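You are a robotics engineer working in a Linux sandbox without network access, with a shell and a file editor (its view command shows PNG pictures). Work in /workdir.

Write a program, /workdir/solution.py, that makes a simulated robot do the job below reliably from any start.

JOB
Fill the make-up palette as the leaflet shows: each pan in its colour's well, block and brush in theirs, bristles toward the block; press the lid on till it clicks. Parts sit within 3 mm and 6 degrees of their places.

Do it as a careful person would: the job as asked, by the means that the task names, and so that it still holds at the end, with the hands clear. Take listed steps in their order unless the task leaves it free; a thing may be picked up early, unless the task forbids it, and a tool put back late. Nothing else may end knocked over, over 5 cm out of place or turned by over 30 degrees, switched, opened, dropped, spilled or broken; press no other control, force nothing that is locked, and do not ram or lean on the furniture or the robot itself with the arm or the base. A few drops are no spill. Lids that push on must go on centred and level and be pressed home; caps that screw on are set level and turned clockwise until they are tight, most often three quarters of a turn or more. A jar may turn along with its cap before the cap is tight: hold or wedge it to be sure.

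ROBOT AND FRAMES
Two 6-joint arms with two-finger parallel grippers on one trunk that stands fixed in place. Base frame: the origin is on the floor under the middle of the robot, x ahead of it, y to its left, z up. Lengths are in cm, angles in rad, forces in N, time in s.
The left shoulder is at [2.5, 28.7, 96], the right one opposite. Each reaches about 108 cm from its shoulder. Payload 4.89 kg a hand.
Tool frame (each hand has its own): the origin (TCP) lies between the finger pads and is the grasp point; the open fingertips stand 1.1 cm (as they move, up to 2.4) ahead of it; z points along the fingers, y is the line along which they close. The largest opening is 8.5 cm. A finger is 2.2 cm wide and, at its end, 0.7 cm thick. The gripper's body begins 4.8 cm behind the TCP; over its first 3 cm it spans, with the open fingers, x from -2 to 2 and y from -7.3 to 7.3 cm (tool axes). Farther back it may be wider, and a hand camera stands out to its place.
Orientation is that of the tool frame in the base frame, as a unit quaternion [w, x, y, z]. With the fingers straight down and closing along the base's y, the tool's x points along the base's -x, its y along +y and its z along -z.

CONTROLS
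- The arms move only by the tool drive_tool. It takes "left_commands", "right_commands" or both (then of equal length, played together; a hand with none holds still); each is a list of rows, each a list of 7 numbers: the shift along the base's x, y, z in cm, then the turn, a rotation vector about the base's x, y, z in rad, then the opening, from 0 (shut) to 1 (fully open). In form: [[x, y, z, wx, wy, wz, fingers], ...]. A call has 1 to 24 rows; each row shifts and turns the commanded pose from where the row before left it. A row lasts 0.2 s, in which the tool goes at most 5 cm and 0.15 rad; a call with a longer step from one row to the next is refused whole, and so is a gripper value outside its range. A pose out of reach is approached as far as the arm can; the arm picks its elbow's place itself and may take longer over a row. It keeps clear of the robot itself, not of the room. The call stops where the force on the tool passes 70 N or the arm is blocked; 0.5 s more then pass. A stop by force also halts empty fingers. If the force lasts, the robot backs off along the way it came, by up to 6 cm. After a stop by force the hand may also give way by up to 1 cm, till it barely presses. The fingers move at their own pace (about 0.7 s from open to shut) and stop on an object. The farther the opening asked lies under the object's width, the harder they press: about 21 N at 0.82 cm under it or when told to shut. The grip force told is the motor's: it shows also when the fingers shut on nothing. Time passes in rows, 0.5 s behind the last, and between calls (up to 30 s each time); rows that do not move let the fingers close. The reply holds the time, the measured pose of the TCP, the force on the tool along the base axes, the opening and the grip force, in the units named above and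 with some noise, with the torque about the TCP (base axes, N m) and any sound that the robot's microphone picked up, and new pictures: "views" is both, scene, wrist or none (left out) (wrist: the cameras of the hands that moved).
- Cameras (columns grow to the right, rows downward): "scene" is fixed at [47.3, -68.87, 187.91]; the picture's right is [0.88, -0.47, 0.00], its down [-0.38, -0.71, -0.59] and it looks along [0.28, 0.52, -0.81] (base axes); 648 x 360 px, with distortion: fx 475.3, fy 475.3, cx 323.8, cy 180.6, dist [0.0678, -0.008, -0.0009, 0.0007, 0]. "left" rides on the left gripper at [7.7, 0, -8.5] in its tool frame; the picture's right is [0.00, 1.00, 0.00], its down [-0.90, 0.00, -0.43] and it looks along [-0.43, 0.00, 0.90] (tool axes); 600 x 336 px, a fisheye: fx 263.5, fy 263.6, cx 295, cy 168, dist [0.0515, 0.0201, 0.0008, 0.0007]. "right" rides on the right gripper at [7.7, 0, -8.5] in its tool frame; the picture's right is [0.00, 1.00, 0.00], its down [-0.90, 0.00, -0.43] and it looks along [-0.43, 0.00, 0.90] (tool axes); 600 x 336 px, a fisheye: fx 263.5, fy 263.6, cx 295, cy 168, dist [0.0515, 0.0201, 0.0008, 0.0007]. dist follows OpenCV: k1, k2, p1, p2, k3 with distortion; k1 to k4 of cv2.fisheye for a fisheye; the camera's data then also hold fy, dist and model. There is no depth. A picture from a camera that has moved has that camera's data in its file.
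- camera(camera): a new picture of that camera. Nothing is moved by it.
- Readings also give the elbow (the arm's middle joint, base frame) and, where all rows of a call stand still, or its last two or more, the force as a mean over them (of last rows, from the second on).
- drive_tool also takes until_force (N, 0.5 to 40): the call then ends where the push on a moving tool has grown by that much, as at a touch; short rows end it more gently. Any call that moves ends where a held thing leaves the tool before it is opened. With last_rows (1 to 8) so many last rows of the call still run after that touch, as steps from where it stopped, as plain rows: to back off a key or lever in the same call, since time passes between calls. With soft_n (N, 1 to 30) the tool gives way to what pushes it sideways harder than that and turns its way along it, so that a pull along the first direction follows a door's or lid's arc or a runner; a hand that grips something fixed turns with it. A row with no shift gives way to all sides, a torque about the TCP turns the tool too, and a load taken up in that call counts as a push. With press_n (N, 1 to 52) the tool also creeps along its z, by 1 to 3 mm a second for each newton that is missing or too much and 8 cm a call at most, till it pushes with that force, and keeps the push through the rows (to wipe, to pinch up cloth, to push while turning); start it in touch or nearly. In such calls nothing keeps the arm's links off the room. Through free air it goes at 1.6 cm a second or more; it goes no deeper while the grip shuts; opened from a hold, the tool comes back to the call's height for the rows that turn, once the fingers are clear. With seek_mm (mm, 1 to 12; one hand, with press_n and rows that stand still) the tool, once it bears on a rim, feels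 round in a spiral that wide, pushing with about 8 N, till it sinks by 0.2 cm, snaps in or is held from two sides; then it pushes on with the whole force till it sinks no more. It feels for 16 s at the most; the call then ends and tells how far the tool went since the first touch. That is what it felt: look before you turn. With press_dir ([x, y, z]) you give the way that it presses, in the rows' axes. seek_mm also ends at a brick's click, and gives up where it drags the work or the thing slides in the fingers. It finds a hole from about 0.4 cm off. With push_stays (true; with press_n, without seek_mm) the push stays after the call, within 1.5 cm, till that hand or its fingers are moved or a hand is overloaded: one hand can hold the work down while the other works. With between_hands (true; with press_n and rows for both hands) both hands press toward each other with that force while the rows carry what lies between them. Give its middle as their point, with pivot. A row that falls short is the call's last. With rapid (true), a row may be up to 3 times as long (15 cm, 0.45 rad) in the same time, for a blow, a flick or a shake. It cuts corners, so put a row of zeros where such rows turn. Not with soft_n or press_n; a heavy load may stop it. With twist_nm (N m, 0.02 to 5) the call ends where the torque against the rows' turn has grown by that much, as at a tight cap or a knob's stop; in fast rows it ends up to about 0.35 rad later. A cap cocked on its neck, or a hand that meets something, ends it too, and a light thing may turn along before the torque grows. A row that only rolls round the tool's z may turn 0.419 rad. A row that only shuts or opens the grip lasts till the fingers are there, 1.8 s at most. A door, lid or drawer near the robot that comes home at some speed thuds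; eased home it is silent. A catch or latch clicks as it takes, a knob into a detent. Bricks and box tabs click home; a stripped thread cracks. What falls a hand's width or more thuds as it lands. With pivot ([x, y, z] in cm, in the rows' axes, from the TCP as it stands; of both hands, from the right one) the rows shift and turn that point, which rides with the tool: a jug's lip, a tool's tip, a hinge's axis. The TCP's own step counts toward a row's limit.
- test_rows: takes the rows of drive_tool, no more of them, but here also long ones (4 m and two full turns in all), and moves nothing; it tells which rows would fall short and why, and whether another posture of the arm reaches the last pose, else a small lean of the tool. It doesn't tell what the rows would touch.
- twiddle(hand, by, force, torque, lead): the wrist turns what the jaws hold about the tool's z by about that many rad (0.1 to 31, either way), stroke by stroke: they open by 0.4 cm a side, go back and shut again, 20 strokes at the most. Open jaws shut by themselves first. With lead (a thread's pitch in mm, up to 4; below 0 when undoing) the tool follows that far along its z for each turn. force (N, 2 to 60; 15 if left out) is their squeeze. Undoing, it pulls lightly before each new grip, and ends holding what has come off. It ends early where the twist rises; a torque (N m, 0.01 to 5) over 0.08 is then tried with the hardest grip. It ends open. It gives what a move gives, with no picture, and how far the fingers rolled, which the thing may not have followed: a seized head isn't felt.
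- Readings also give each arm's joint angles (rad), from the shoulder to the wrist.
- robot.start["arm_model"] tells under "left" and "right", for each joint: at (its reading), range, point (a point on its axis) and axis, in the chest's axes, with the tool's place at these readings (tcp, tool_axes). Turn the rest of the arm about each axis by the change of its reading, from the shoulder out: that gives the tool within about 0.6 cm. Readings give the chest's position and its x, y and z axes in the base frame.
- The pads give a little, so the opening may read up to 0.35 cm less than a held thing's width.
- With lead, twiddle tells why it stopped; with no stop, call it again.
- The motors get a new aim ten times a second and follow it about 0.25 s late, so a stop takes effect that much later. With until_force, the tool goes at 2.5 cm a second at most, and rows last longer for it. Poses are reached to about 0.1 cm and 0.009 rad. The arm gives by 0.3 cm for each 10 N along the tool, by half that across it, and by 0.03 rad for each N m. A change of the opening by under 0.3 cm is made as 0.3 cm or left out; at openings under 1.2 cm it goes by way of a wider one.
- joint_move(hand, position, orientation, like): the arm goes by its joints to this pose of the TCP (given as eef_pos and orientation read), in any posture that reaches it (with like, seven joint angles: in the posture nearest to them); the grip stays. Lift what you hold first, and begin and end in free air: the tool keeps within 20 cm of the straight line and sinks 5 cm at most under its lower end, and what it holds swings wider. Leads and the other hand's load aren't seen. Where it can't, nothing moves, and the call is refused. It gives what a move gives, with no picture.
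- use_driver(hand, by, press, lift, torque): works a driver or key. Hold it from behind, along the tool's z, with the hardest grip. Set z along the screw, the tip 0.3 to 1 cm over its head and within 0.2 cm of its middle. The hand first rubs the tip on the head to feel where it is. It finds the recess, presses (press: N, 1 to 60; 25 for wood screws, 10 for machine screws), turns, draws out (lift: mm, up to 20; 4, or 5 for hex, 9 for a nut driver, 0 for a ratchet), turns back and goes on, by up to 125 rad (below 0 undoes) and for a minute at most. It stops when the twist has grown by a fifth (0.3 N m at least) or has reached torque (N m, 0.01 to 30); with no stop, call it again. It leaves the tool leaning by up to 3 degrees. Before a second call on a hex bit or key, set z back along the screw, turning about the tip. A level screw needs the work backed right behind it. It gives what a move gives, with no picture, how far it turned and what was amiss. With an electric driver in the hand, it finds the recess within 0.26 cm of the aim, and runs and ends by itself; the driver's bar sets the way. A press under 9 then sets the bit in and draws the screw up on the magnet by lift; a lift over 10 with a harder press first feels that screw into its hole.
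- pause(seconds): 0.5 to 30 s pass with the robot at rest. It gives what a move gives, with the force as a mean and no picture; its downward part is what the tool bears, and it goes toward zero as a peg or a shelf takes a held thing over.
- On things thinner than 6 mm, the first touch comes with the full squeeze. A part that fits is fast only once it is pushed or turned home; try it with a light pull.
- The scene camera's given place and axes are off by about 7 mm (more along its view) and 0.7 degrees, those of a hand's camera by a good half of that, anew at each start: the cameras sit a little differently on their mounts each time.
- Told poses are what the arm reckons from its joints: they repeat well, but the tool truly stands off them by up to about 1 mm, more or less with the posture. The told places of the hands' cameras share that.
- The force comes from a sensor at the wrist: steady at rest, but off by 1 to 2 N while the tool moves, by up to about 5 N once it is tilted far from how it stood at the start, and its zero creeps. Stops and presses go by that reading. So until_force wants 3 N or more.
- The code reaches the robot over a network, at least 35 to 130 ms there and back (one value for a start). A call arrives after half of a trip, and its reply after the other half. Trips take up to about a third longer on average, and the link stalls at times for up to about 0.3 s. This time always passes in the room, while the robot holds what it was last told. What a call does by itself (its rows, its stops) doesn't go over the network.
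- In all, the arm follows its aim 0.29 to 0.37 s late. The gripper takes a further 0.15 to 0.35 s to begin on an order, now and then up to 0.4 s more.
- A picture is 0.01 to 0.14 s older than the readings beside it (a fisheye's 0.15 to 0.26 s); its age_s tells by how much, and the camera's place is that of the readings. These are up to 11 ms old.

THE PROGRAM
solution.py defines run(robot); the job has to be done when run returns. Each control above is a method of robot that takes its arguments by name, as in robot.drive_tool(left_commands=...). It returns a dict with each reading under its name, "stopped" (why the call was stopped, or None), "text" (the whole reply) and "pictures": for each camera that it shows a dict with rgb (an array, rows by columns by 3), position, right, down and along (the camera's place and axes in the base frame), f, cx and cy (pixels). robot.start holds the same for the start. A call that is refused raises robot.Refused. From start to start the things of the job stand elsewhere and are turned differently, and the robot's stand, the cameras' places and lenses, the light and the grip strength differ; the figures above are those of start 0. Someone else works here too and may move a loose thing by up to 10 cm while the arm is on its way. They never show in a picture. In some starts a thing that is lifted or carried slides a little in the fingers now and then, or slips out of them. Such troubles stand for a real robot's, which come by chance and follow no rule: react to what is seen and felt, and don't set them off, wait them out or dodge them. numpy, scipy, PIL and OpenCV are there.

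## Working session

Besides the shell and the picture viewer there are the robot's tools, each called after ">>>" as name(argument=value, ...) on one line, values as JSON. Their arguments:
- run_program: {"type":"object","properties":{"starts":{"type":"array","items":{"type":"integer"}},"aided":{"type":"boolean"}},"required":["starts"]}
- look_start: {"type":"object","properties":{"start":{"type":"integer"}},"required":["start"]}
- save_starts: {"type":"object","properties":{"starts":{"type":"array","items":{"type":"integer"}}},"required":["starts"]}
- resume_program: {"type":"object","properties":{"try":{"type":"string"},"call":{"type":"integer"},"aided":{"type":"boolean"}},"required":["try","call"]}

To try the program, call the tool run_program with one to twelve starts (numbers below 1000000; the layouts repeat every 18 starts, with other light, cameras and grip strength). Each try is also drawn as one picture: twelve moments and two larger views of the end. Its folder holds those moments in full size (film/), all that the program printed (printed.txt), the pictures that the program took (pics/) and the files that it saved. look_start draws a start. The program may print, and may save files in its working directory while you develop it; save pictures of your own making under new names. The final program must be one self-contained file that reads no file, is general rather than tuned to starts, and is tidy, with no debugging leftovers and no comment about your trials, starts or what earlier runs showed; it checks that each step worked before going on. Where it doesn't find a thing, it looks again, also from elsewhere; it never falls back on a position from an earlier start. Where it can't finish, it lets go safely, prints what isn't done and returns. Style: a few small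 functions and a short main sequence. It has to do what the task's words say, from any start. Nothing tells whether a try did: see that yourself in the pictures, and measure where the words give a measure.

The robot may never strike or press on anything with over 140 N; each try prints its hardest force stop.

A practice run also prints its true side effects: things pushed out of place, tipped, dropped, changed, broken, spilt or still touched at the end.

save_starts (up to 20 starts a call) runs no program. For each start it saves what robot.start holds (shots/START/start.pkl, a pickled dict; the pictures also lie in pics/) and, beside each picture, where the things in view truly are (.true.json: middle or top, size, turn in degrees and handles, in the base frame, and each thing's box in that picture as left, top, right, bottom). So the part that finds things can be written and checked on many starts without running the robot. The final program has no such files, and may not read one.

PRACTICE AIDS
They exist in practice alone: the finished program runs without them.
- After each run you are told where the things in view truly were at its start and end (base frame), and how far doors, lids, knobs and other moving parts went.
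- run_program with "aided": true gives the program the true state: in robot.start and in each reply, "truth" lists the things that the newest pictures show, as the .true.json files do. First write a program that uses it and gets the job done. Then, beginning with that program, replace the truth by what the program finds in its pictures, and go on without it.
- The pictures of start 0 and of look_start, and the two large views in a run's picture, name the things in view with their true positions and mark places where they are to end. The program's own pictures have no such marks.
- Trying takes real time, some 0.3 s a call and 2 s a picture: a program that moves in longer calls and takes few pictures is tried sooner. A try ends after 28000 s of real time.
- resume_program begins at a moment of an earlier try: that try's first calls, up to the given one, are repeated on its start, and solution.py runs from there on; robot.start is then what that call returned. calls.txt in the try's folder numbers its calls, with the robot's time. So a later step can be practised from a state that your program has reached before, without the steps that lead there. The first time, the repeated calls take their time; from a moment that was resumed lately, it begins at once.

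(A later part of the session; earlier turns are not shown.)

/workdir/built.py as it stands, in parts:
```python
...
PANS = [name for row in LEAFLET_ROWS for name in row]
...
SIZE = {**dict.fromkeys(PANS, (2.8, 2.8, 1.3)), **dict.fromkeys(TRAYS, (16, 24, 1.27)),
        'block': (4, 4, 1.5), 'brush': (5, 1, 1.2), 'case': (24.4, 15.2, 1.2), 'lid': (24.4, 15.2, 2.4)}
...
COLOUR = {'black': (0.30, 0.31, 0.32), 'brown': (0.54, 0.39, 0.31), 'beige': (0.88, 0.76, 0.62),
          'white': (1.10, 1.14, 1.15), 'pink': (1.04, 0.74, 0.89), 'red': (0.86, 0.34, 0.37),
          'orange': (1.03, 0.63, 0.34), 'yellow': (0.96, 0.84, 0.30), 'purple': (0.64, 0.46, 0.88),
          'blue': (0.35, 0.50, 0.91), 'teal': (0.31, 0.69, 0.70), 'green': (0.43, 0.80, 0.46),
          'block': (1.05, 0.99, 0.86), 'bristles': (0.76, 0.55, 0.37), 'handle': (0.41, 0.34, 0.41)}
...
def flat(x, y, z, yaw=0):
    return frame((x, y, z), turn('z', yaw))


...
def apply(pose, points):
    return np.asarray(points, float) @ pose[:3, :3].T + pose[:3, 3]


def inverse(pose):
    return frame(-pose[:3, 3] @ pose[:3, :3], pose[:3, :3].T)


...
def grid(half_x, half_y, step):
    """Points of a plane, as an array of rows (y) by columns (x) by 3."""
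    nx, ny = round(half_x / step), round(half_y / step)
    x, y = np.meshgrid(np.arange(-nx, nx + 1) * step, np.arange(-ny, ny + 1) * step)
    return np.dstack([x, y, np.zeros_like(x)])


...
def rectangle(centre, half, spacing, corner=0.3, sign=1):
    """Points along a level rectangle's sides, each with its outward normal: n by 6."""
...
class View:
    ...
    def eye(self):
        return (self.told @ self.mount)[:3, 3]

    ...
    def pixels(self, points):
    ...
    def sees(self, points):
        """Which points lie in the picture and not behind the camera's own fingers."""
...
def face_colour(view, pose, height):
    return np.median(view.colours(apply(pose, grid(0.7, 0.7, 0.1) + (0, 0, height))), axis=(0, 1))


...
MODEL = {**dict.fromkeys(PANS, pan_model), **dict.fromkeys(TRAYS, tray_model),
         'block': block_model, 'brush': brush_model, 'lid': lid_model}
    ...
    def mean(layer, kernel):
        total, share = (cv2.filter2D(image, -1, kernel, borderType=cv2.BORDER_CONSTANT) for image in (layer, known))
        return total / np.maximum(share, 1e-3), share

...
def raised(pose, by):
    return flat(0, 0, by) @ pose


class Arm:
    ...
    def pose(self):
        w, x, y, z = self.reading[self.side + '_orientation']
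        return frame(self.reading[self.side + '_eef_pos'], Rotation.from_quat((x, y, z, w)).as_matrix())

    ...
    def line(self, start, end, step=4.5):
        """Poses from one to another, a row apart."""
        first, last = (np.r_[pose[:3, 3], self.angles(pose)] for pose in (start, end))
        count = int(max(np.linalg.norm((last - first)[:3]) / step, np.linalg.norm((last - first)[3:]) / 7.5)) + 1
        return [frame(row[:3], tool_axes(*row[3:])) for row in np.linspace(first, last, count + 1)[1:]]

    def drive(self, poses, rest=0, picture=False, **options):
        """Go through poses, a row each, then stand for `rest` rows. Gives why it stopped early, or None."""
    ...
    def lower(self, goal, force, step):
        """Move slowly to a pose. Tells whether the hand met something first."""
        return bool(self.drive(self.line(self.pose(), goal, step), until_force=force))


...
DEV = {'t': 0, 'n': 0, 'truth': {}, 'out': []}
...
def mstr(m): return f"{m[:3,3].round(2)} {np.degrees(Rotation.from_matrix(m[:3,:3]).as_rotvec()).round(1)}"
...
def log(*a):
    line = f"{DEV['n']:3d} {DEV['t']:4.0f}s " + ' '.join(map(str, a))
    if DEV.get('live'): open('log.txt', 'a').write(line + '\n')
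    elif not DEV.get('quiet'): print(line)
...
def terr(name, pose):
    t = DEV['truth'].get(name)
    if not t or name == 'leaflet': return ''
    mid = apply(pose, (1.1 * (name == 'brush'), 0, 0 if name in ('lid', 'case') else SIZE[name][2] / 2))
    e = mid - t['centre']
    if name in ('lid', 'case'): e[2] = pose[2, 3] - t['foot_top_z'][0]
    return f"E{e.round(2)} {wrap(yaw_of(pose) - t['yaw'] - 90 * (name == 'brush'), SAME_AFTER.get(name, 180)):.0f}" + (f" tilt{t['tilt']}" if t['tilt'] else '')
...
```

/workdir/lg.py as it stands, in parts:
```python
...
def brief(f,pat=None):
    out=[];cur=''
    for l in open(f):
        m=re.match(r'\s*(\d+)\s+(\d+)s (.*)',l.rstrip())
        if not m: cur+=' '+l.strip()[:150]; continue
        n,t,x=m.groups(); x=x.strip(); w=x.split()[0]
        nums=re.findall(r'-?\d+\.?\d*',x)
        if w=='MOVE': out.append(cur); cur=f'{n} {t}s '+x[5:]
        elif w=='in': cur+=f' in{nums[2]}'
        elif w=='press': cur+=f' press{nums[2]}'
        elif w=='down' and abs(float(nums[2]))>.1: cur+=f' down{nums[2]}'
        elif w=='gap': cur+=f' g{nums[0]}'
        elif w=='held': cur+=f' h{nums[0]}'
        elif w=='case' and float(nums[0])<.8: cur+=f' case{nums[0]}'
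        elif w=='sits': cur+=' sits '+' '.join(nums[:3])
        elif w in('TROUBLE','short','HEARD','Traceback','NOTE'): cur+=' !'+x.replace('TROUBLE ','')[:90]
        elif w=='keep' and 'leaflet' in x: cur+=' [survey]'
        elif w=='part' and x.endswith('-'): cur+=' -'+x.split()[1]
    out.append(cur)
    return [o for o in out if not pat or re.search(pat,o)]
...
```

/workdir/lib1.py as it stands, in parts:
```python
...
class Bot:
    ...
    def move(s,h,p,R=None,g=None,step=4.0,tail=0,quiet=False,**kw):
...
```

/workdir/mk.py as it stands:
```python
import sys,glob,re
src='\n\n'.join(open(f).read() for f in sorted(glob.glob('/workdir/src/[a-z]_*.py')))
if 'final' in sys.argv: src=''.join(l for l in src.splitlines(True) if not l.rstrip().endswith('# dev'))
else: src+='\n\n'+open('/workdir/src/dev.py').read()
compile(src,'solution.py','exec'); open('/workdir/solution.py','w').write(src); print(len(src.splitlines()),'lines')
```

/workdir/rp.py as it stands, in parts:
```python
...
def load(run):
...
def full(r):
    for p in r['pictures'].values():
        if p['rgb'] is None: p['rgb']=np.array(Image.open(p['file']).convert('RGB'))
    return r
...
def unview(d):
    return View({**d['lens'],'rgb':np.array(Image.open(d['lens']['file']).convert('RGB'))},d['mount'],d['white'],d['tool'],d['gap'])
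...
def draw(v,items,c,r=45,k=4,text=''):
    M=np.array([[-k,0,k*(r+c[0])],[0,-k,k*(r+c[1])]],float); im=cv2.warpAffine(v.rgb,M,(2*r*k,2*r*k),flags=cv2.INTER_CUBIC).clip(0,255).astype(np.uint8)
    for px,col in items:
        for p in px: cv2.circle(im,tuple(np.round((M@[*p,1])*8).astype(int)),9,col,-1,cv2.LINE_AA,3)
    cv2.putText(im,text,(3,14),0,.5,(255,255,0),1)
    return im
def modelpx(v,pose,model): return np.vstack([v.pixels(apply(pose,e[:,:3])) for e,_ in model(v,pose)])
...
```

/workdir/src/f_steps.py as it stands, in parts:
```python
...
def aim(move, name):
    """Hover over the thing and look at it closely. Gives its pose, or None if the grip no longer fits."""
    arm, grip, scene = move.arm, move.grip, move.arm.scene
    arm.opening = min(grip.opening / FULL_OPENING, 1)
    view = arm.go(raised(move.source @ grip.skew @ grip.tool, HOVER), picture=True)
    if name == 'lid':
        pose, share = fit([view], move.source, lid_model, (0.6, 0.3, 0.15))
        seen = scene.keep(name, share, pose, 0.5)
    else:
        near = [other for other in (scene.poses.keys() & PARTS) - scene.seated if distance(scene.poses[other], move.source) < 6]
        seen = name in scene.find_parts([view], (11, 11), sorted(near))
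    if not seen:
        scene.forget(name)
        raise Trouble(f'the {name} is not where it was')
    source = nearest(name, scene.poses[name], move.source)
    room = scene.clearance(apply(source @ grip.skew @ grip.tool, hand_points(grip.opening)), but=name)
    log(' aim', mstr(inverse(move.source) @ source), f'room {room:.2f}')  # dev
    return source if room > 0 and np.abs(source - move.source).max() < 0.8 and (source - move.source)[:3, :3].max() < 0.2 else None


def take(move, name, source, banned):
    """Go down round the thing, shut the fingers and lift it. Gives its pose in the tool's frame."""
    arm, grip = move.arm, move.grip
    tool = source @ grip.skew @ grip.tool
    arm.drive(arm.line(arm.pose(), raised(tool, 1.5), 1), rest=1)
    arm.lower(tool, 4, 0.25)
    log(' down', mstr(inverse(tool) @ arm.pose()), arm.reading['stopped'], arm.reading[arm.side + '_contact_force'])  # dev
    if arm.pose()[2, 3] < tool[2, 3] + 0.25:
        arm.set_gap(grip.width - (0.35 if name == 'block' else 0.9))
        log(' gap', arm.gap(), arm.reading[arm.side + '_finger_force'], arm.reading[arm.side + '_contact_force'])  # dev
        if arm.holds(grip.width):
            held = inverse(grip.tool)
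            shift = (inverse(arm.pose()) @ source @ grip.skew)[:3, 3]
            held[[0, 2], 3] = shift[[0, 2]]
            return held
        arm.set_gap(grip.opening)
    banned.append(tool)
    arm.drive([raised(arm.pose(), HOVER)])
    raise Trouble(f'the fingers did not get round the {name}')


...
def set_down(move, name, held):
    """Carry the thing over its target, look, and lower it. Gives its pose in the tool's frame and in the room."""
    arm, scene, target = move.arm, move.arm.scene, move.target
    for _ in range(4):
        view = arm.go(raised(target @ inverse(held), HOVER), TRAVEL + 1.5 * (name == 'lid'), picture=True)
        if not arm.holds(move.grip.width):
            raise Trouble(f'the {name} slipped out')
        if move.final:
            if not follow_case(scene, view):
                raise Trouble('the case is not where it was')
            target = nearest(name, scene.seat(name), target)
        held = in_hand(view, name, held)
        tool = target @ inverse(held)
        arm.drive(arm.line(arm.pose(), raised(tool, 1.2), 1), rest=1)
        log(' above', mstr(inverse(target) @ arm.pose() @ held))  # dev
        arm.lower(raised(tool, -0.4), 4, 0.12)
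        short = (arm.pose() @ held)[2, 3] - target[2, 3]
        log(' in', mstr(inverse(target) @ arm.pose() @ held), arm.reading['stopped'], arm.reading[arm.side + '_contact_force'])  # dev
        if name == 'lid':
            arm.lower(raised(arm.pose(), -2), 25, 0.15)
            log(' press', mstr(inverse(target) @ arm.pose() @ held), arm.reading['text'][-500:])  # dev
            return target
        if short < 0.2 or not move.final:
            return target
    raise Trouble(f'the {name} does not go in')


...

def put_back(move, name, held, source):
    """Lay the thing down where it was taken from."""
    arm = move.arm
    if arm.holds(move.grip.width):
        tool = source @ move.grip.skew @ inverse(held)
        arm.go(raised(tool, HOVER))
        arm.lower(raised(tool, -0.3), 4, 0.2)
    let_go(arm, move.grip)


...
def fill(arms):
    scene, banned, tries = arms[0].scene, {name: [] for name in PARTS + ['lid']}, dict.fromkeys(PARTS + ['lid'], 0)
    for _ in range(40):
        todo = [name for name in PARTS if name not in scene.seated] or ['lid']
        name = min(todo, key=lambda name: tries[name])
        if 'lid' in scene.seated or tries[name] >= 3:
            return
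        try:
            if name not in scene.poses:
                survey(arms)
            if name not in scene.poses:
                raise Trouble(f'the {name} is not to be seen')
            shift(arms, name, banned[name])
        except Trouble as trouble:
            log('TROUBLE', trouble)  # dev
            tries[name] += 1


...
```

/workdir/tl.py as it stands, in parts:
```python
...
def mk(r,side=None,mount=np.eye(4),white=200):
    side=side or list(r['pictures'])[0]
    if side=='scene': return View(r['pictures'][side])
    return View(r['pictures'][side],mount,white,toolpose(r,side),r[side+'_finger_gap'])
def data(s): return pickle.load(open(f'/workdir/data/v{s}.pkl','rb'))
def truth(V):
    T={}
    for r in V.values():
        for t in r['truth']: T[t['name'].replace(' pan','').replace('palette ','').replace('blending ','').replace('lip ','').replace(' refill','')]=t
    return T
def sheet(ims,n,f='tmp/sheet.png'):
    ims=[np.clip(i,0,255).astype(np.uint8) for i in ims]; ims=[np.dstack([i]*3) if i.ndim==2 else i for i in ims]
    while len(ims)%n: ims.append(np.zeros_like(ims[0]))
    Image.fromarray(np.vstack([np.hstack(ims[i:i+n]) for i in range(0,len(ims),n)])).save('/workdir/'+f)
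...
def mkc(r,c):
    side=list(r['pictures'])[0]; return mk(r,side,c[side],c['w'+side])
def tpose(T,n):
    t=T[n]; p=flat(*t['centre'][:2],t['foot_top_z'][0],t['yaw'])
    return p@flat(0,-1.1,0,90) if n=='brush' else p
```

```bash
cd /workdir && sed -n '36,200p' runs/005_start7/printed.txt | grep -A4 "77.21\]" | grep -v "^--" | sed -e "s/{'name': 'palette case', 'centre': //; s/'size[^y]*yaw'//g; s/'foot_top_z.*}, {/ /" | cut -c1-190 | grep -v " 82\.  \]"; python3 - <<'EOF'
from rp import *
ims=[]
for run,ns in (('012_start7',(141,56)),('012_start0',(23,))):
    H=pickle.load(open(f'data/h{run}.pkl','rb'))
    for n in ns:
        h=min((h for h in H if h['f']=='in_hand'),key=lambda h:abs(h['n']-n)); v=unview(h['args'][0]); name=h['args'][1]; pose=v.tool@h['res']
        box=lambda z,hh: v.pixels(apply(pose,rectangle((0,0,z),(hh,hh),.4,0)[:,:3]))
        ims.append(draw(v,[(box(1.3,1.4),(0,255,0)),(box(0,1.4),(255,0,0))],v.pixels(apply(pose,[0,0,.3])),r=50,k=4))
sheet(ims,3)
EOF
```

```text
move left [88.46 15.29 77.21] err [0.   0.01 0.98] rot [-0.002 -0.002  0.001] t 65.5 F [-0.3, -0.3, 1.4] T [0.03, 0.01, 0.0] gap 2.81 30.9 stopped in row 8 (left hand): the force on the tool
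[88.46, 15.3, 78.19] [-0.2, -0.3, 0.4] [[88.4, 14.6, 75.0], : -90.0, 'tilt': 0,  'name': 'red pan', 'centre': [88.5, 15.3, 75.8], : -89.0, 'tilt': 0, 'foot_top_z': [75.2, 76.5]}]
move left [88.46 15.3  77.59] err [-0.02 -0.03  0.56] rot [-0.002 -0.006  0.001] t 68.5 F [-4.0, 0.3, 11.0] T [0.02, -0.02, -0.05] gap 2.81 30.8  []
move left [88.46 15.3  77.59] err [-0.02 -0.05  0.16] rot [-0.002 -0.002  0.001] t 71.0 F [-0.3, -0.4, 0.8] T [0.05, -0.04, 0.01] gap 3.59 0.0  []
move left [88.29 24.21 77.21] err [0.03 0.03 1.06] rot [ 0.     0.    -0.003] t 85.1 F [0.2, 0.0, 1.2] T [0.0, 0.02, 0.0] gap 2.81 31.0 stopped in row 6 (left hand): the force on the tool ch
[88.32, 24.24, 78.28] [-0.1, -0.3, 0.6] [[88.4, 14.6, 75.0], : -90.0, 'tilt': 0,  'name': 'yellow pan', 'centre': [88.4, 24.2, 75.9], : -90.0, 'tilt': 0, 'foot_top_z': [75.2, 76.6]}]
move left [88.32 24.24 77.67] err [ 0.03 -0.01  0.58] rot [ 0.004  0.    -0.003] t 88.1 F [-2.2, 0.0, 11.6] T [0.11, 0.1, 0.02] gap 2.81 31.2  []
move left [88.32 24.24 77.67] err [ 0.02 -0.01  0.59] rot [ 0.006  0.    -0.003] t 90.7 F [0.0, -0.2, 0.8] T [0.02, -0.01, 0.0] gap 3.59 0.1  []
move left [84.16 15.26 77.21] err [0.   0.03 0.96] rot [-0.002 -0.002  0.001] t 105.8 F [-0.4, -0.3, 1.1] T [0.02, 0.0, 0.0] gap 2.81 30.7 stopped in row 7 (left hand): the force on the tool
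[84.16, 15.29, 78.17] [-0.5, -0.8, 0.3] [[88.4, 14.6, 75.0], : -90.0, 'tilt': 0,  'name': 'blue pan', 'centre': [84.1, 15.3, 75.8], : -90.0, 'tilt': 0, 'foot_top_z': [75.2, 76.5]}]
move left [84.16 15.29 77.57] err [-0.03 -0.03  0.55] rot [-0.002 -0.006 -0.001] t 108.8 F [-4.2, 0.2, 10.8] T [0.05, -0.03, -0.05] gap 2.81 31.0  []
move left [84.16 15.29 77.57] err [-0.05 -0.04  0.56] rot [-0.004 -0.006 -0.001] t 111.1 F [-0.3, -0.4, 0.6] T [0.04, -0.05, 0.0] gap 3.59 0.0  []
move left [92.79 11.14 77.21] err [-0.04 -0.06  1.02] rot [-0.002 -0.002 -0.001] t 125.4 F [0.3, -0.6, 1.3] T [0.1, 0.07, 0.01] gap 2.81 30.6 stopped in row 7 (left hand): the force on the t
[92.76, 11.08, 78.23] [0.3, -0.4, 1.1] [[88.4, 14.6, 75.0], : -90.0, 'tilt': 0,  'name': 'black pan', 'centre': [92.8, 11.1, 75.9], : 0.0, 'tilt': 0, 'foot_top_z': [75.2, 76.6]}]
move left [92.75 11.08 77.63] err [0.   0.   0.58] rot [ 0.002 -0.004  0.001] t 128.3 F [0.5, -0.8, 10.4] T [0.2, 0.17, 0.01] gap 2.81 30.9  []
move left [92.75 11.08 77.63] err [-0.01  0.    0.61] rot [-0.002 -0.002  0.001] t 130.7 F [0.6, -0.6, 1.1] T [0.09, 0.08, 0.01] gap 3.59 0.0  []
move left [92.87 19.87 77.21] err [-0.03 -0.04  0.05] rot [-0.006 -0.     0.003] t 147.1 F [0.5, -0.8, 1.0] T [0.11, 0.07, 0.01] gap 0.0 22.5  []
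[92.84, 19.83, 77.27] [0.2, -0.7, 1.2] [[88.4, 14.6, 75.0], : -90.0, 'tilt': 0,  'name': 'beige pan', 'centre': [80.4, 52.1, 74.6], : -169.0, 'tilt': 0, 'foot_top_z': [74.0, 75.3]}]
move left [92.87 19.87 76.61] err [-0.01 -0.02  0.48] rot [-0.006 -0.     0.003] t 150.1 F [-1.7, -0.2, 8.1] T [0.12, 0.07, -0.01] gap 0.0 21.5  []
move left [92.87 19.87 76.61] err [ 0.03 -0.03  0.8 ] rot [-0.006 -0.004  0.003] t 154.8 F [-0.2, -0.7, 3.7] T [0.0, 0.08, -0.01] gap 3.29 0.0  []
```

View /workdir/tmp/sheet.png

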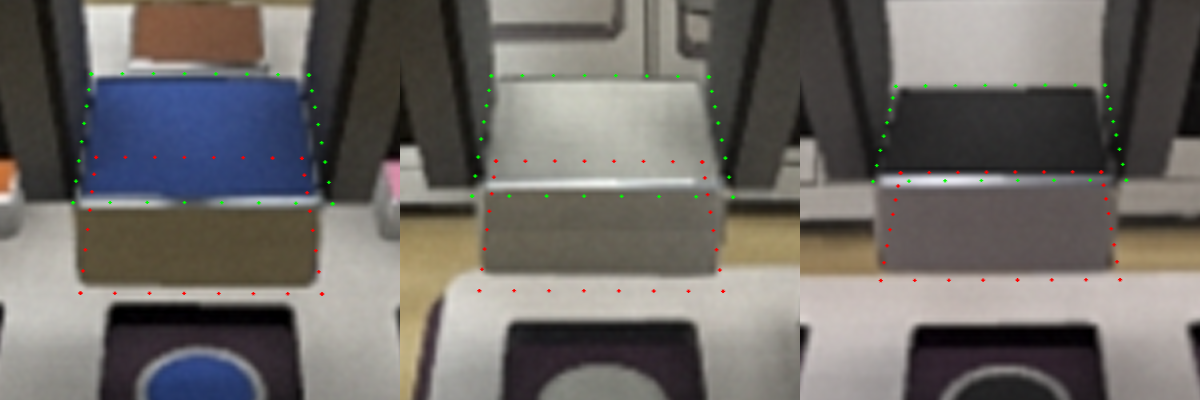

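```bash
cd /workdir && cat > t18.py <<'EOF'
from rp import *
ims=[]
for run,ns in (('012_start7',(210,191)),('012_start0',(240,230)),('012_start1',(195,)),('012_start3',(220,273))):
    H=pickle.load(open(f'data/h{run}.pkl','rb'))
    for n in ns:
        h=min((h for h in H if h['f']=='in_hand'),key=lambda h:abs(h['n']-n)); v=unview(h['args'][0]); name=h['args'][1]; pose=v.tool@h['res']
        r,k=(75,2) if name!='lid' else (150,1)
        ims.append(draw(v,[(modelpx(v,pose,MODEL[name]),(0,255,0))],v.pixels(apply(pose,[0,0,1])),r=r,k=k,text=f"{run[4:]} {h['n']} {name}"))
for run,n in (('012_start0',140),('012_start0',305),('012_start3',39),('012_start3',133),('012_start1',199)):
    C=load(run); r=full(C[n][2]); assert r['pictures'],(run,n); v=mk(r)
    ims.append(draw(v,[],(300,160),r=75,k=2,text=f'{run[4:]} {n}'))
sheet(ims,4)
EOF
python3 t18.py; grep -n "^ *\(140\|305\) " runs/012_start0/log.txt | cut -c1-150;  grep -n "^ *\(39\|133\) " runs/012_start3/log.txt | cut -c1-150; grep -n "^ *\(19[0-9]\) " runs/012_start1/log.txt | cut -c1-150
```

```text
157:140  359s  part yellow 0.64 [78.89 36.61 74.46] yaw -11.7 lean 0 E[-0.11  0.11  0.11] 1
158:140  359s  aim [-0.01  0.01  0.  ] [0.  0.  0.9] room 0.56
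340:305  765s  part teal 0.00 -
341:305  765s  part yellow 0.23 -
342:305  765s TROUBLE the yellow is not where it was
343:305  765s MOVE purple L10/1>-1c0.4
42: 39  120s  part brown 0.00 -
43: 39  120s TROUBLE the brown is not where it was
44: 39  120s MOVE beige L0/9>-3c0.1
159:133  318s  part blue 0.83 [75.32 33.23 74.47] yaw 12.6 lean 0 E[0.02 0.03 0.12] 1
160:133  318s  part teal 0.00 -
161:133  318s  aim [0.02 0.01 0.  ] [0.  0.  1.4] room 1.47
212:190  464s  sits brush 0.88 0.10 0.1 free 0.96 [ 0.06 -0.02 -0.01] [-1.5  3.9 -0.2] E[-0.13  0.09  0.01] -0
213:190  464s MOVE block L25/6>1c2.4
214:192  471s  part block 0.73 [91.73 26.28 74.41] yaw 5.4 lean 0 E[-0.07 -0.22  0.06] -1
215:192  471s  aim [-0.04 -0.02  0.  ] [ 0.   0.  -0.6] room 2.15
216:194  475s  down [-0.02 -0.   -0.05] [ 0.2  0.1 -0.1] None [0.8, -1.4, -0.5]
217:195  476s  gap 3.8 2.4 [0.8, -1.3, 0.5]
218:196  479s  case 0.82 [0.17 0.08 0.  ] [ 0.   0.  -0.3] E[-0.05 -0.14  0.01] -0
219:196  479s  held 0.63 [ 0.03 -0.03  0.  ] [ 0.   0.1 -0. ] E[-0.14 -0.04  0.06] -0 gap 3.8
220:197  481s  above [ 0.03 -0.05  1.25] [-0.2 -0.2  0.1]
221:198  484s  in [-0.   -0.02  0.05] [0.1 0.1 0. ] stopped in row 14 (left hand): the force on the tool changed by as much as was asked; the commandeTraceback (most recent call last):
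  File "/workdir/t18.py", line 10, in <module>
    C=load(run); r=full(C[n][2]); assert r['pictures'],(run,n); v=mk(r)
                                         ~^^^^^^^^^^^^
AssertionError: ('012_start1', 199)
```

View /workdir/tmp/sheet.png

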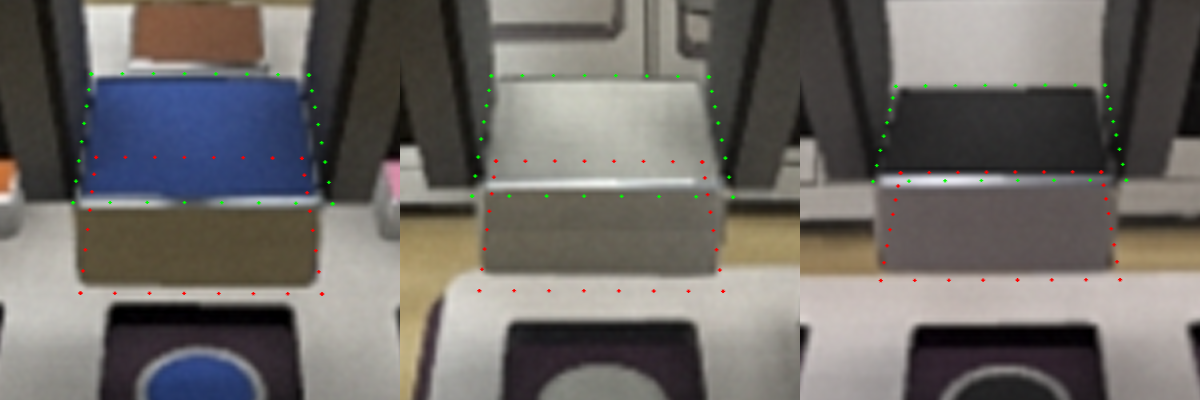

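```bash
cd /workdir && sed -i "s/('012_start1',199)/('012_start1',200)/" t18.py && python3 t18.py
```

```text
(no output)
```

View /workdir/tmp/sheet.png

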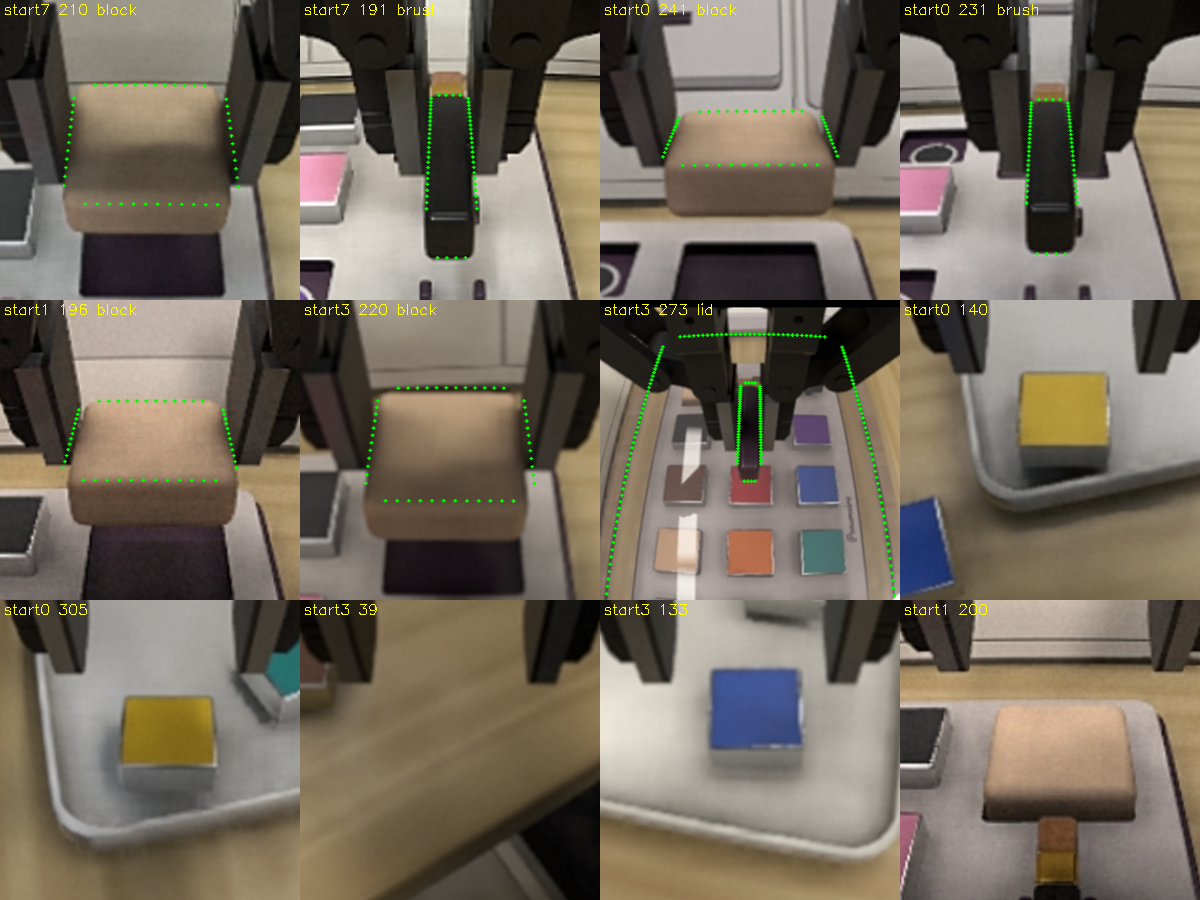

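```bash
cd /workdir && python3 - <<'EOF'
from rp import *
for run in ('012_start7','012_start0','012_start3','012_start1'):
    C=load(run); last={}
    for n,(nm,kw,r) in enumerate(C):
        for t in r.get('truth') or []:
            k=t['name']
            if 'case' in k or 'tray' in k or 'leaf' in k:
                if k in last and np.abs(np.subtract(last[k],t['centre'])).max()>.25: print(run,n,k,last[k],t['centre'])
                last[k]=t['centre']
p='/workdir/src/f_steps.py'; s=open(p).read()
s=s.replace('''        tool = target @ inverse(held)
        arm.drive(arm.line(arm.pose(), raised(tool, 1.2), 1), rest=1)
''','''        tool = target @ inverse(held)
        if move.final and _ == 0:  # dev
            DEV['k'] = DEV.get('k', -1) + 1; off = [(.15, 0), (0, .15), (-.25, 0), (0, -.25), (.2, .2), (-.15, -.15), (.35, 0), (0, .35)][DEV['k'] % 8]; tool = flat(*off, 0) @ tool; log('NOTE off', off)  # dev
        arm.drive(arm.line(arm.pose(), raised(tool, 1.2), 1), rest=1)
''')
s=s.replace('''        if name == 'lid':
            arm.lower(raised(arm.pose(), -2), 25, 0.15)
            log(' press', mstr(inverse(target) @ arm.pose() @ held), arm.reading['text'][-500:])  # dev
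''','''        if move.final and short > 0.2:
            arm.drive([], rest=2, press_n=8, seek_mm=5, press_dir=[0, 0, -1])
            short = (arm.pose() @ held)[2, 3] - target[2, 3]
            log(' seek', mstr(inverse(target) @ arm.pose() @ held), arm.reading[arm.side + '_contact_force'], arm.reading['text'].split('1.0]]')[-1].strip(), terr('case', scene.poses['case']))  # dev
        if name == 'lid':
            arm.lower(raised(arm.pose(), -2), 25, 0.15)
            log(' press', mstr(inverse(target) @ arm.pose() @ held))  # dev
''')
s=s.replace("arm.reading['stopped'], arm.reading[arm.side + '_contact_force'])","bool(arm.reading['stopped']), arm.reading[arm.side + '_contact_force'])")
s=s.replace('''        put_back(move, name, held, source)
        raise''','''        put_back(move, name, held, source)
        scene.poses[name] = source
        raise''')
s=s.replace("        if 'lid' in scene.seated or tries[name] >= 3:","        if 'lid' in scene.seated or tries[name] >= 3 or DEV.get('k', 0) >= 7:")
open(p,'w').write(s)
s=open('lg.py').read()
s=s.replace("        elif w=='press'","        elif w=='seek': cur+=f' seek{nums[2]}'\n        elif w=='press'")
open('lg.py','w').write(s)
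EOF
python3 mk.py
```

```text
012_start7 3 palette case [88.4, 14.6, 75.0] [88.9, 17.6, 75.0]
1266 lines
```

>>> run_program(starts=[0,7], aided=true)

```text
start 0: the program ran to its end; ended at 1145 s after 388 calls; force stops 0; side effects: none; picture: runs/013_start0/film.png
truly, at the start (base frame, cm): palette case middle [94.5, 7.4, 75.0], turned -91.0 degrees; white pan middle [84.6, -30.4, 74.6], turned 144.0 degrees; beige pan middle [81.2, 44.2, 74.6], turned -21.0 degrees; brown pan middle [79.4, -29.9, 74.6], turned -173.0 degrees; black pan middle [91.9, 34.8, 75.0], turned -103.0 degrees; yellow pan middle [79.0, 36.5, 75.0], turned 167.0 degrees; orange pan middle [89.9, -30.3, 74.6], turned -83.0 degrees; red pan middle [90.2, 28.7, 75.0], turned -170.0 degrees; pink pan middle [86.1, -14.2, 75.0], turned -100.0 degrees; green pan middle [91.0, -14.9, 75.0], turned 160.0 degrees; teal pan middle [85.0, 28.1, 75.0], turned 99.0 degrees; blue pan middle [75.7, 41.9, 74.6], turned 95.0 degrees; purple pan middle [80.3, -14.2, 75.0], turned -91.0 degrees; blending block middle [97.2, 27.1, 75.1], turned -35.0 degrees; lip brush middle [96.8, -17.3, 75.0], turned -6.0 degrees; palette lid middle [73.9, 7.7, 75.9], turned -93.0 degrees
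truly, at the end (base frame, cm): palette case middle [94.1, 7.9, 75.0], turned -91.0 degrees; white pan middle [98.6, 17.2, 75.4], turned -91.0 degrees; beige pan middle [98.7, 12.8, 75.7], turned -1.0 degrees; brown pan middle [98.5, 8.4, 75.4], turned -91.0 degrees; black pan middle [98.4, 4.1, 75.4], turned -91.0 degrees; yellow pan middle [94.1, 17.3, 75.4], turned 179.0 degrees; orange pan middle [66.5, -19.5, 74.6], turned -120.0 degrees; red pan middle [90.2, 29.0, 75.0], turned -170.0 degrees; pink pan middle [94.1, 4.1, 75.4], turned -90.0 degrees; green pan middle [89.7, 17.4, 75.4], turned 180.0 degrees; teal pan middle [85.0, 28.4, 75.0], turned 98.0 degrees; blue pan middle [75.5, 42.1, 74.6], turned 93.0 degrees; purple pan middle [80.3, -14.0, 75.0], turned -89.0 degrees; blending block middle [97.3, 27.2, 75.1], turned -35.0 degrees; lip brush middle [96.8, -17.3, 75.0], turned -6.0 degrees; palette lid middle [73.9, 7.7, 75.9], turned -93.0 degrees
Not in place: black, beige, pink, red, orange, yellow, purple, blue, teal, brush, block, lid

start 7: the program ran to its end; ended at 40 s after 15 calls; force stops 0; side effects: none; picture: runs/013_start7/film.png
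truly, at the start (base frame, cm): palette case middle [88.4, 14.6, 75.0], turned -90.0 degrees; white pan middle [83.7, -20.2, 74.6], turned -47.0 degrees; beige pan middle [80.4, 52.3, 74.6], turned -169.0 degrees; brown pan middle [80.0, -11.7, 75.0], turned -74.0 degrees; black pan middle [85.1, 44.4, 75.0], turned -1.0 degrees; yellow pan middle [75.3, 44.8, 75.0], turned -87.0 degrees; orange pan middle [85.8, -11.5, 75.0], turned -92.0 degrees; red pan middle [86.9, 38.2, 75.0], turned -81.0 degrees; pink pan middle [79.8, -5.1, 75.0], turned -98.0 degrees; green pan middle [85.6, -4.9, 75.0], turned -77.0 degrees; teal pan middle [81.1, 38.2, 75.0], turned -89.0 degrees; blue pan middle [73.5, 37.6, 75.0], turned -83.0 degrees; purple pan middle [74.0, -5.3, 75.0], turned -89.0 degrees; blending block middle [91.8, 41.5, 75.1], turned -84.0 degrees; lip brush middle [90.6, -7.9, 75.0], turned -4.0 degrees; palette lid middle [69.9, 18.8, 75.9], turned -92.0 degrees
truly, at the end (base frame, cm): palette case middle [88.7, 19.6, 75.0], turned -90.0 degrees; white pan middle [83.7, -20.2, 74.6], turned -47.0 degrees; beige pan middle [80.4, 52.3, 74.6], turned -169.0 degrees; brown pan middle [80.0, -11.7, 75.0], turned -74.0 degrees; black pan middle [85.1, 44.4, 75.0], turned -1.0 degrees; yellow pan middle [75.3, 44.8, 75.0], turned -87.0 degrees; orange pan middle [85.8, -11.5, 75.0], turned -92.0 degrees; red pan middle [86.9, 38.2, 75.0], turned -81.0 degrees; pink pan middle [79.8, -5.1, 75.0], turned -98.0 degrees; green pan middle [85.6, -4.9, 75.0], turned -77.0 degrees; teal pan middle [81.1, 38.2, 75.0], turned -89.0 degrees; blue pan middle [73.5, 37.6, 75.0], turned -83.0 degrees; purple pan middle [74.0, -5.3, 75.0], turned -89.0 degrees; blending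 block middle [91.8, 41.5, 75.1], turned -84.0 degrees; lip brush middle [90.6, -7.9, 75.0], turned -4.0 degrees; palette lid middle [69.9, 18.8, 75.9], turned -92.0 degrees
Stopped: the right camera could not be tuned.
Not in place: black, brown, beige, white, pink, red, orange, yellow, purple, blue, teal, green, brush, block, lid
```

```bash
cd /workdir; python3 lg.py '013*'; grep -h -B1 " seek" runs/013_start7/log.txt | cut -c1-420 | grep -v "^--"
```

```text
== runs/013_start0/log.txt
 case0.75 [survey]
18 49s black L30/-11>-1c1.3 g2.81 h0.90 !NOTE off (0.15, 0) in0.52 seek0.04 sits 1.00 0.33 1.0 !the black does not sit in its place
28 104s brown R-0/6>59c2.6 relay -white g2.81 h0.75 in-0.
38 129s brown L25/-31>-1c0.8 g2.81 h0.86 !NOTE off (0, 0.15) in0.61 seek0.07 sits 1.00 0.10 0.3
49 156s beige L20/-20>-1c0.9 g2.81 h0.88 !NOTE off (-0.25, 0) in0.47 seek-0.01 sits 0.64 0.34 0.1 !the beige does not sit in its place
59 196s white R0/-37>59c2.2 relay -orange g2.81 h0.77 in-0.01
69 221s white L15/-31>-1c0.3 g2.81 case0.47 !the case is not where it was
79 247s pink L20/-10>-1c0.6 g2.81 case0.44 !the case is not where it was
88 269s red L10/10>-1c0.3 g2.81 case0.46 !the case is not where it was
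97 291s orange R0/7>-31c2.0 relay g2.81 h0.86 in-0.02
107 314s orange L10/-31>-1c0.3 g2.81 case0.46 !the case is not where it was
117 341s yellow L20/-12>-1c3.9 g2.81 case0.42 !the case is not where it was
126 364s purple L10/-0>-1c0.4 -pink g2.81 case0.49 !the case is not where it was
135 386s blue L0/94>-1c0.5 g2.81 case0.49 !the case is not where it was
144 413s teal L0/9>-1c0.1 -red g2.81 case0.45 !the case is not where it was
153 434s green L30/-21>-1c1.2 g2.81 case0.45 !the case is not where it was
162 458s brush R25/84>-1c1.3 -brush !the brush is not where it was
164 466s block L35/-35>-1c1.7 g3.79 case0.50 !the case is not where it was case0.47 [survey]
182 514s black L25/1>-1c1.2 -black !the black is not where it was
184 545s beige L15/-0>-1c0.7 g2.81 h0.64 !NOTE off (0, -0.25) in0.99 seek0.77 !the beige slipped out
195 566s white L15/-32>-1c0.3 g2.81 h0.73 !NOTE off (0.2, 0.2) in0.6 seek0.06 sits 0.91 0.06 0.2
205 591s pink L20/-11>-1c0.6 g2.81 h0.97 !NOTE off (-0.15, -0.15) in0.51 seek-0.02 sits 0.36 0.23 0.6 !the pink does not sit in its place
215 629s red L10/11>-1c0.3 g2.83 case0.45 !the case is not where it was
224 652s orange L5/-30>-1c0.2 g2.81 case0.43 !the case is not where it was
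233 677s yellow L20/-12>-1c4.2 g2.81 case0.51 h0.90 !NOTE off (0.35, 0) in0.56 seek0.05 sits 0.41 0.01 0.7 !the yellow does not sit in its place
243 715s purple L10/-0>-0c0.4 g2.81 case0.43 !the case is not where it was
252 737s blue L0/95>-0c0.5 g2.81 case0.46 !the case is not where it was
261 764s teal L0/9>-0c0.1 -red g2.81 case0.49 !the case is not where it was
270 786s green L30/-21>-0c1.2 g2.81 case0.43 !the case is not where it was
279 809s brush R25/84>-0c1.3 -brush !the brush is not where it was
281 819s block L30/-36>-0c1.4 g3.79 case0.46 !the case is not where it was case0.51 [survey] -yellow
298 866s black L25/0>-0c1.2 -pink g2.81 case0.39 !the case is not where it was
308 916s beige L15/1>-0c4.4 -beige !the beige is not where it was
309 918s pink L15/0>-0c0.5 g2.81 case0.41 !the case is not where it was
318 938s red L10/11>-0c0.3 g2.83 case0.45 !the case is not where it was
327 959s orange L5/-30>-0c0.2 g2.81 case0.46 !the case is not where it was case0.52 [survey] -orange
343 1002s yellow L5/-1>-0c0.2 g1.97 !the fingers did not get round the yellow
350 1044s purple L10/0>-0c0.4 g2.81 case0.41 !the case is not where it was
359 1066s blue L0/95>-0c0.5 g2.81 case0.49 !the case is not where it was
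368 1092s teal L-0/7>-0c0.1 -red g2.81 case0.49 !the case is not where it was
377 1117s green L35/-22>-0c1.5 g2.81 case0.65 h0.95 !NOTE off (0, 0.35) in0.54 seek0.01 sits 1.00 0.05 0.2
== runs/013_start7/log.txt
 case0.73
```

```bash
cd /workdir && grep -h -A1 " seek" runs/013_start0/log.txt | cut -c1-420 | grep -v "^--" | head -30; cat runs/013_start7/log.txt | cut -c1-200; python3 - <<'EOF'
from rp import *
for run in ('013_start7','013_start0'):
    C=load(run); last={}
    for n,(nm,kw,r) in enumerate(C):
        if 'seek_mm' in kw: print(n,'seek time',r['time_s']-C[n-1][2]['time_s'])
        for t in r.get('truth') or []:
            k=t['name']
            if 'case' in k or 'tray' in k or 'leaf' in k:
                if k in last and np.abs(np.subtract(last[k],t['centre'])).max()>.15: print(run,n,k,last[k],t['centre'])
                last[k]=t['centre']
EOF
```

```text
 26  101s  seek [-0.21  0.3   0.04] [-0.2 -1.  -1.3] [-1.6, -1.2, 7.0]  E[-0.01 -0.21  0.06] 0
 28  104s  sits black 1.00 0.33 1.0 free 1.00 [-0.32  0.3  -0.27] [-1.9  0.2 -0.9] E[ 0.04 -0.27  0.01] 1
 47  153s  seek [-0.12 -0.04  0.07] [-0.4 -0.  -0. ] [0.9, -0.1, 0.6] stopped in row 2 (left hand): it sank and bears again, or is held from two sides; the commanded pose is now the measured one E[0.06 0.12 0.06] 0
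 49  156s  sits brown 1.00 0.10 0.3 free 1.00 [ 0.03  0.1  -0.21] [-2.4 -0.8 -0.6] E[0.06 0.06 0.01] 0
 57  191s  seek [-0.69  0.37 -0.01] [-0.1  0.3 -0.3] [-1.8, -4.7, 7.5]  E[ 0.56 -0.3   0.06] 0
 59  196s  sits beige 0.64 0.34 0.1 free 0.68 [-0.34  0.2  -0.16] [7.4 0.3 0.5] E[ 0.64 -0.27  0.01] 0
192  560s  seek [-0.14 -0.1   0.77] [-0.1 -0.  -0.5] [0.6, 0.6, 0.4] stopped in row 2 (left hand): the held thing left the tool; the commanded pose is now the measured one E[-0.01  0.14  0.06] 0
195  566s TROUBLE the beige slipped out
203  588s  seek [-0.07  0.    0.06] [ 0.  -0.3 -0.6] [-0.4, 0.3, 1.4] stopped in row 2 (left hand): it sank and bears again, or is held from two sides; the commanded pose is now the measured one E[-0.1   0.02  0.06] 0
205  591s  sits white 0.91 0.06 0.2 free 0.98 [-0.12  0.19 -0.11] [2.4 3.3 0.9] E[-0.11  0.07  0.01] 0
213  625s  seek [ 0.4  -0.64 -0.02] [ 0.2 -1.2  0.2] [4.3, 2.0, 5.4]  E[-0.34  0.69  0.06] -1
215  629s  sits pink 0.36 0.23 0.6 free 0.41 [-0.01  0.23  0.08] [3.5 0.8 1.9] E[-0.38  0.69  0.01] -1
241  712s  seek [-0.08 -0.68  0.05] [-0.2 -0.1 -0.1] [0.3, -0.1, 1.2] stopped in row 2 (left hand): it sank and bears again, or is held from two sides; the commanded pose is now the measured one E[-0.03  0.8   0.06] -0
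243  715s  sits yellow 0.41 0.01 0.7 free 0.41 [-0.   -0.   -0.07] [-3.5  2.2  2.9] E[0.05 0.7  0.01] -0
385 1138s  seek [-0.12 -0.02  0.01] [-0.5 -0.3 -0. ] [0.6, -0.6, 0.4] stopped in row 2 (left hand): it sank and bears again, or is held from two sides; the commanded pose is now the measured one E[-0.02  0.06  0.06] 1
387 1142s  sits green 1.00 0.05 0.2 free 1.00 [-0.02  0.21 -0.13] [-0.3 -1.9 -0.3] E[ 0.06 -0.    0.01] -0
  2    6s case 0.73 0.99 [88.29 14.52 74.32] yaw -89.8 lean 0 E[-0.11 -0.08  0.32] 0
  5   14s height 74.05768386331546 [-0. 30.  0.] [0.6, 0.7, 0.2]
 11   27s mount right [-1.28 -0.01  0.45] [0.1 3.8 0.9] [88.88 19.58 74.06] yaw -89.2 lean 0 E[ 0.18 -0.02  0.06] 1 0
 12   29s mount right [0. 0. 0.] [0. 0. 0.] [88.29 14.52 74.06] yaw -89.8 lean 0 E[-0.41 -5.08  0.06] 0 0
 13   32s mount right [-1.39 -0.06  0.43] [-0.1  4.5 -3.3] [88.32 19.69 74.06] yaw -84.2 lean 0 E[-0.38  0.09  0.06] 6 3
 14   35s mount right [-0.02 -5.58 -5.18] [-0.2  0.7 -0.3] [80.97 19.72 74.06] yaw -88.7 lean 0 E[-7.73  0.12  0.06] 1 1
013_start7 9 palette case [88.4, 14.6, 75.0] [88.7, 19.6, 75.0]
26 seek time 17.299999999999997
013_start0 26 palette case [94.5, 7.4, 75.0] [94.5, 7.7, 75.0]
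47 seek time 4.5
57 seek time 17.5
013_start0 57 palette case [94.4, 7.7, 75.0] [93.8, 8.1, 75.0]
192 seek time 3.199999999999932
203 seek time 6.0
213 seek time 17.300000000000068
013_start0 213 palette case [93.8, 8.2, 75.0] [94.1, 7.6, 75.0]
241 seek time 18.0
013_start0 348 palette case [94.1, 7.6, 75.0] [94.1, 7.9, 75.0]
385 seek time 4.800000000000182
```

```bash
cd /workdir && grep -i -n "block\|gap [23]\." runs/007_start7/printed.txt | cut -c1-170 | head -12; cat > t19.py <<'EOF'
from rp import *
C=pickle.load(open('data/cal.pkl','rb')); rows=[]
for s in range(18):
    V=data(s); T=truth(V)
    for k,r in V.items():
        if k=='start': continue
        v=mkc(r,C[s])
        for n in PANS+['block']:
            p=tpose(T,n); top=apply(p,(0,0,SIZE[n][2]))
            if T[n]['tilt'] or np.linalg.norm(v.eye()-top)>42 or not v.sees(apply(p,grid(1.6,1.6,.4)+(0,0,1.3))).all(): continue
            if np.linalg.norm(v.pixels(top)-(295,168))>230: continue
            rows.append((s,k,n,face_colour(v,p,SIZE[n][2]),v.white))
pickle.dump(rows,open('data/col.pkl','wb'))
print(len(rows))
for n in PANS+['block']:
    c=np.array([r[3] for r in rows if r[2]==n]); L=np.log(c/COLOUR[n])
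    q=lambda x: np.percentile(x,[0,3,50,97,100]).round(2)
    print(f'{n:7s}',len(c),np.median(c,0).round(2),'r-g',q(L[:,0]-L[:,1]),'b-g',q(L[:,2]-L[:,1]),'m',q(L.mean(1)))
EOF
python3 t19.py
```

```text
1:move left [81.1 38.2 82. ] err [-0.07  0.03  0.03] rot [ 0.002  0.002 -0.001] t 2.9 F [-0.1, -0.9, -0.1] T [0.11, -0.04, -0.01] gap 3.63 0.0  []
2:move left [81.1  38.2  77.36] err [-0.04  0.07  0.03] rot [ 0.004 -0.002 -0.001] t 4.4 F [0.0, -0.2, -0.1] T [0.04, 0.01, 0.01] gap 3.63 0.1  []
3:move left [81.1  38.2  77.36] err [-0.03  0.07  0.05] rot [ 0.004 -0.002 -0.001] t 6.3 F [0.2, -0.1, 0.1] T [0.02, 0.02, 0.01] gap 2.81 30.7  []
4:move left [81.1 38.2 82. ] err [-0.06  0.05  0.03] rot [ 0.004 -0.002 -0.001] t 7.6 F [0.1, -0.3, -0.7] T [0.04, 0.0, -0.02] gap 2.81 31.1  []
5:move left [83.93 19.66 82.  ] err [-0.01 -0.01 -0.01] rot [-0.     0.002  0.001] t 9.2 F [-0.2, -0.4, -0.4] T [0.06, -0.03, -0.01] gap 2.81 30.6  []
25:move left [83.89 19.6  78.4 ] err [ 0.04 -0.07 -0.03] rot [-0.     0.002  0.001] t 97.5 F [-0.1, -0.5, 0.0] T [0.08, -0.01, 0.0] gap 2.81 30.5  []
26:move left [83.89 19.6  77.  ] err [ 0.01 -0.04  0.74] rot [-0.     0.002  0.001] t 100.5 F [0.0, 0.2, 1.5] T [0.04, -0.02, -0.01] gap 2.81 30.4 stopped in row 12 (left
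27:move left [83.9  19.56 77.74] err [0. 0. 0.] rot [-0.     0.002  0.001] t 102.2 F [0.2, -0.1, 0.4] T [0.02, 0.01, 0.0] gap 3.48 0.1  []
28:move left [83.93 19.66 80.  ] err [-0.07 -0.03  0.02] rot [-0.     0.002  0.001] t 103.1 F [0.0, 0.0, -0.2] T [0.01, -0.01, -0.01] gap 3.48 0.0  []
39:move left [91.8  41.5  77.25] err [ 0.   -0.04  0.04] rot [-0.002 -0.002 -0.001] t 116.5 F [-0.7, -0.4, 2.8] T [-0.01, -0.07, -0.02] gap 3.37 30.9  []
40:move left [91.8 41.5 82. ] err [ 0.01 -0.02 -0.03] rot [ 0.    -0.002 -0.001] t 117.9 F [0.2, -0.5, 0.6] T [0.07, 0.03, -0.02] gap 3.37 30.8  []
41:move left [92.22  6.12 82.  ] err [-0.21  2.96 -0.03] rot [ 0.    -0.004  0.013] t 120.4 F [0.7, 0.6, -0.1] T [-0.09, 0.1, -0.01] gap 3.37 30.5  []
598
black   49 [0.3  0.31 0.31] r-g [-0.02 -0.01  0.    0.07  0.07] b-g [-0.04 -0.03 -0.01  0.01  0.01] m [-0.67 -0.47 -0.01  0.24  0.3 ]
brown   52 [0.5  0.35 0.29] r-g [-0.06 -0.05 -0.01  0.03  0.04] b-g [-0.05 -0.04  0.02  0.06  0.07] m [-0.46 -0.41 -0.09  0.21  0.3 ]
beige   43 [0.93 0.81 0.67] r-g [-0.03 -0.02 -0.01  0.05  0.07] b-g [-0.04 -0.04  0.    0.03  0.04] m [-0.35 -0.28  0.07  0.26  0.34]
white   53 [1.04 1.07 1.07] r-g [-0.02 -0.01  0.01  0.03  0.03] b-g [-0.04 -0.04 -0.01  0.04  0.06] m [-0.27 -0.23 -0.06  0.07  0.1 ]
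pink    58 [1.04 0.73 0.89] r-g [-0.12 -0.1   0.03  0.07  0.09] b-g [-0.01 -0.    0.01  0.03  0.04] m [-0.21 -0.18  0.    0.16  0.17]
red     48 [0.92 0.34 0.37] r-g [-0.09 -0.04  0.04  0.28  0.3 ] b-g [-0.03 -0.03  0.01  0.06  0.08] m [-0.36 -0.13  0.01  0.17  0.2 ]
orange  48 [1.   0.59 0.32] r-g [-0.1  -0.05  0.04  0.09  0.13] b-g [-0.23 -0.17 -0.02  0.09  0.1 ] m [-0.49 -0.47 -0.07  0.11  0.17]
yellow  31 [0.99 0.88 0.3 ] r-g [-0.14 -0.14 -0.01  0.02  0.06] b-g [-0.27 -0.26 -0.04  0.15  0.21] m [-0.57 -0.56  0.03  0.23  0.28]
purple  39 [0.56 0.39 0.79] r-g [-0.01 -0.01  0.02  0.15  0.16] b-g [-0.02 -0.02  0.01  0.19  0.2 ] m [-0.42 -0.4  -0.15  0.05  0.07]
blue    29 [0.35 0.51 0.94] r-g [-0.09 -0.07 -0.01  0.05  0.07] b-g [-0.06 -0.05 -0.01  0.05  0.05] m [-0.19 -0.19  0.02  0.19  0.31]
teal    58 [0.31 0.75 0.75] r-g [-0.33 -0.33 -0.03  0.06  0.09] b-g [-0.04 -0.04 -0.01  0.01  0.01] m [-0.58 -0.33  0.03  0.29  0.36]
green   50 [0.4  0.78 0.44] r-g [-0.15 -0.13 -0.03  0.02  0.03] b-g [-0.12 -0.12 -0.01  0.03  0.04] m [-0.46 -0.33 -0.05  0.11  0.14]
block   40 [1.04 0.96 0.82] r-g [-0.06 -0.02  0.04  0.06  0.07] b-g [-0.04 -0.03 -0.01  0.02  0.13] m [-0.21 -0.2  -0.02  0.12  0.16]
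```

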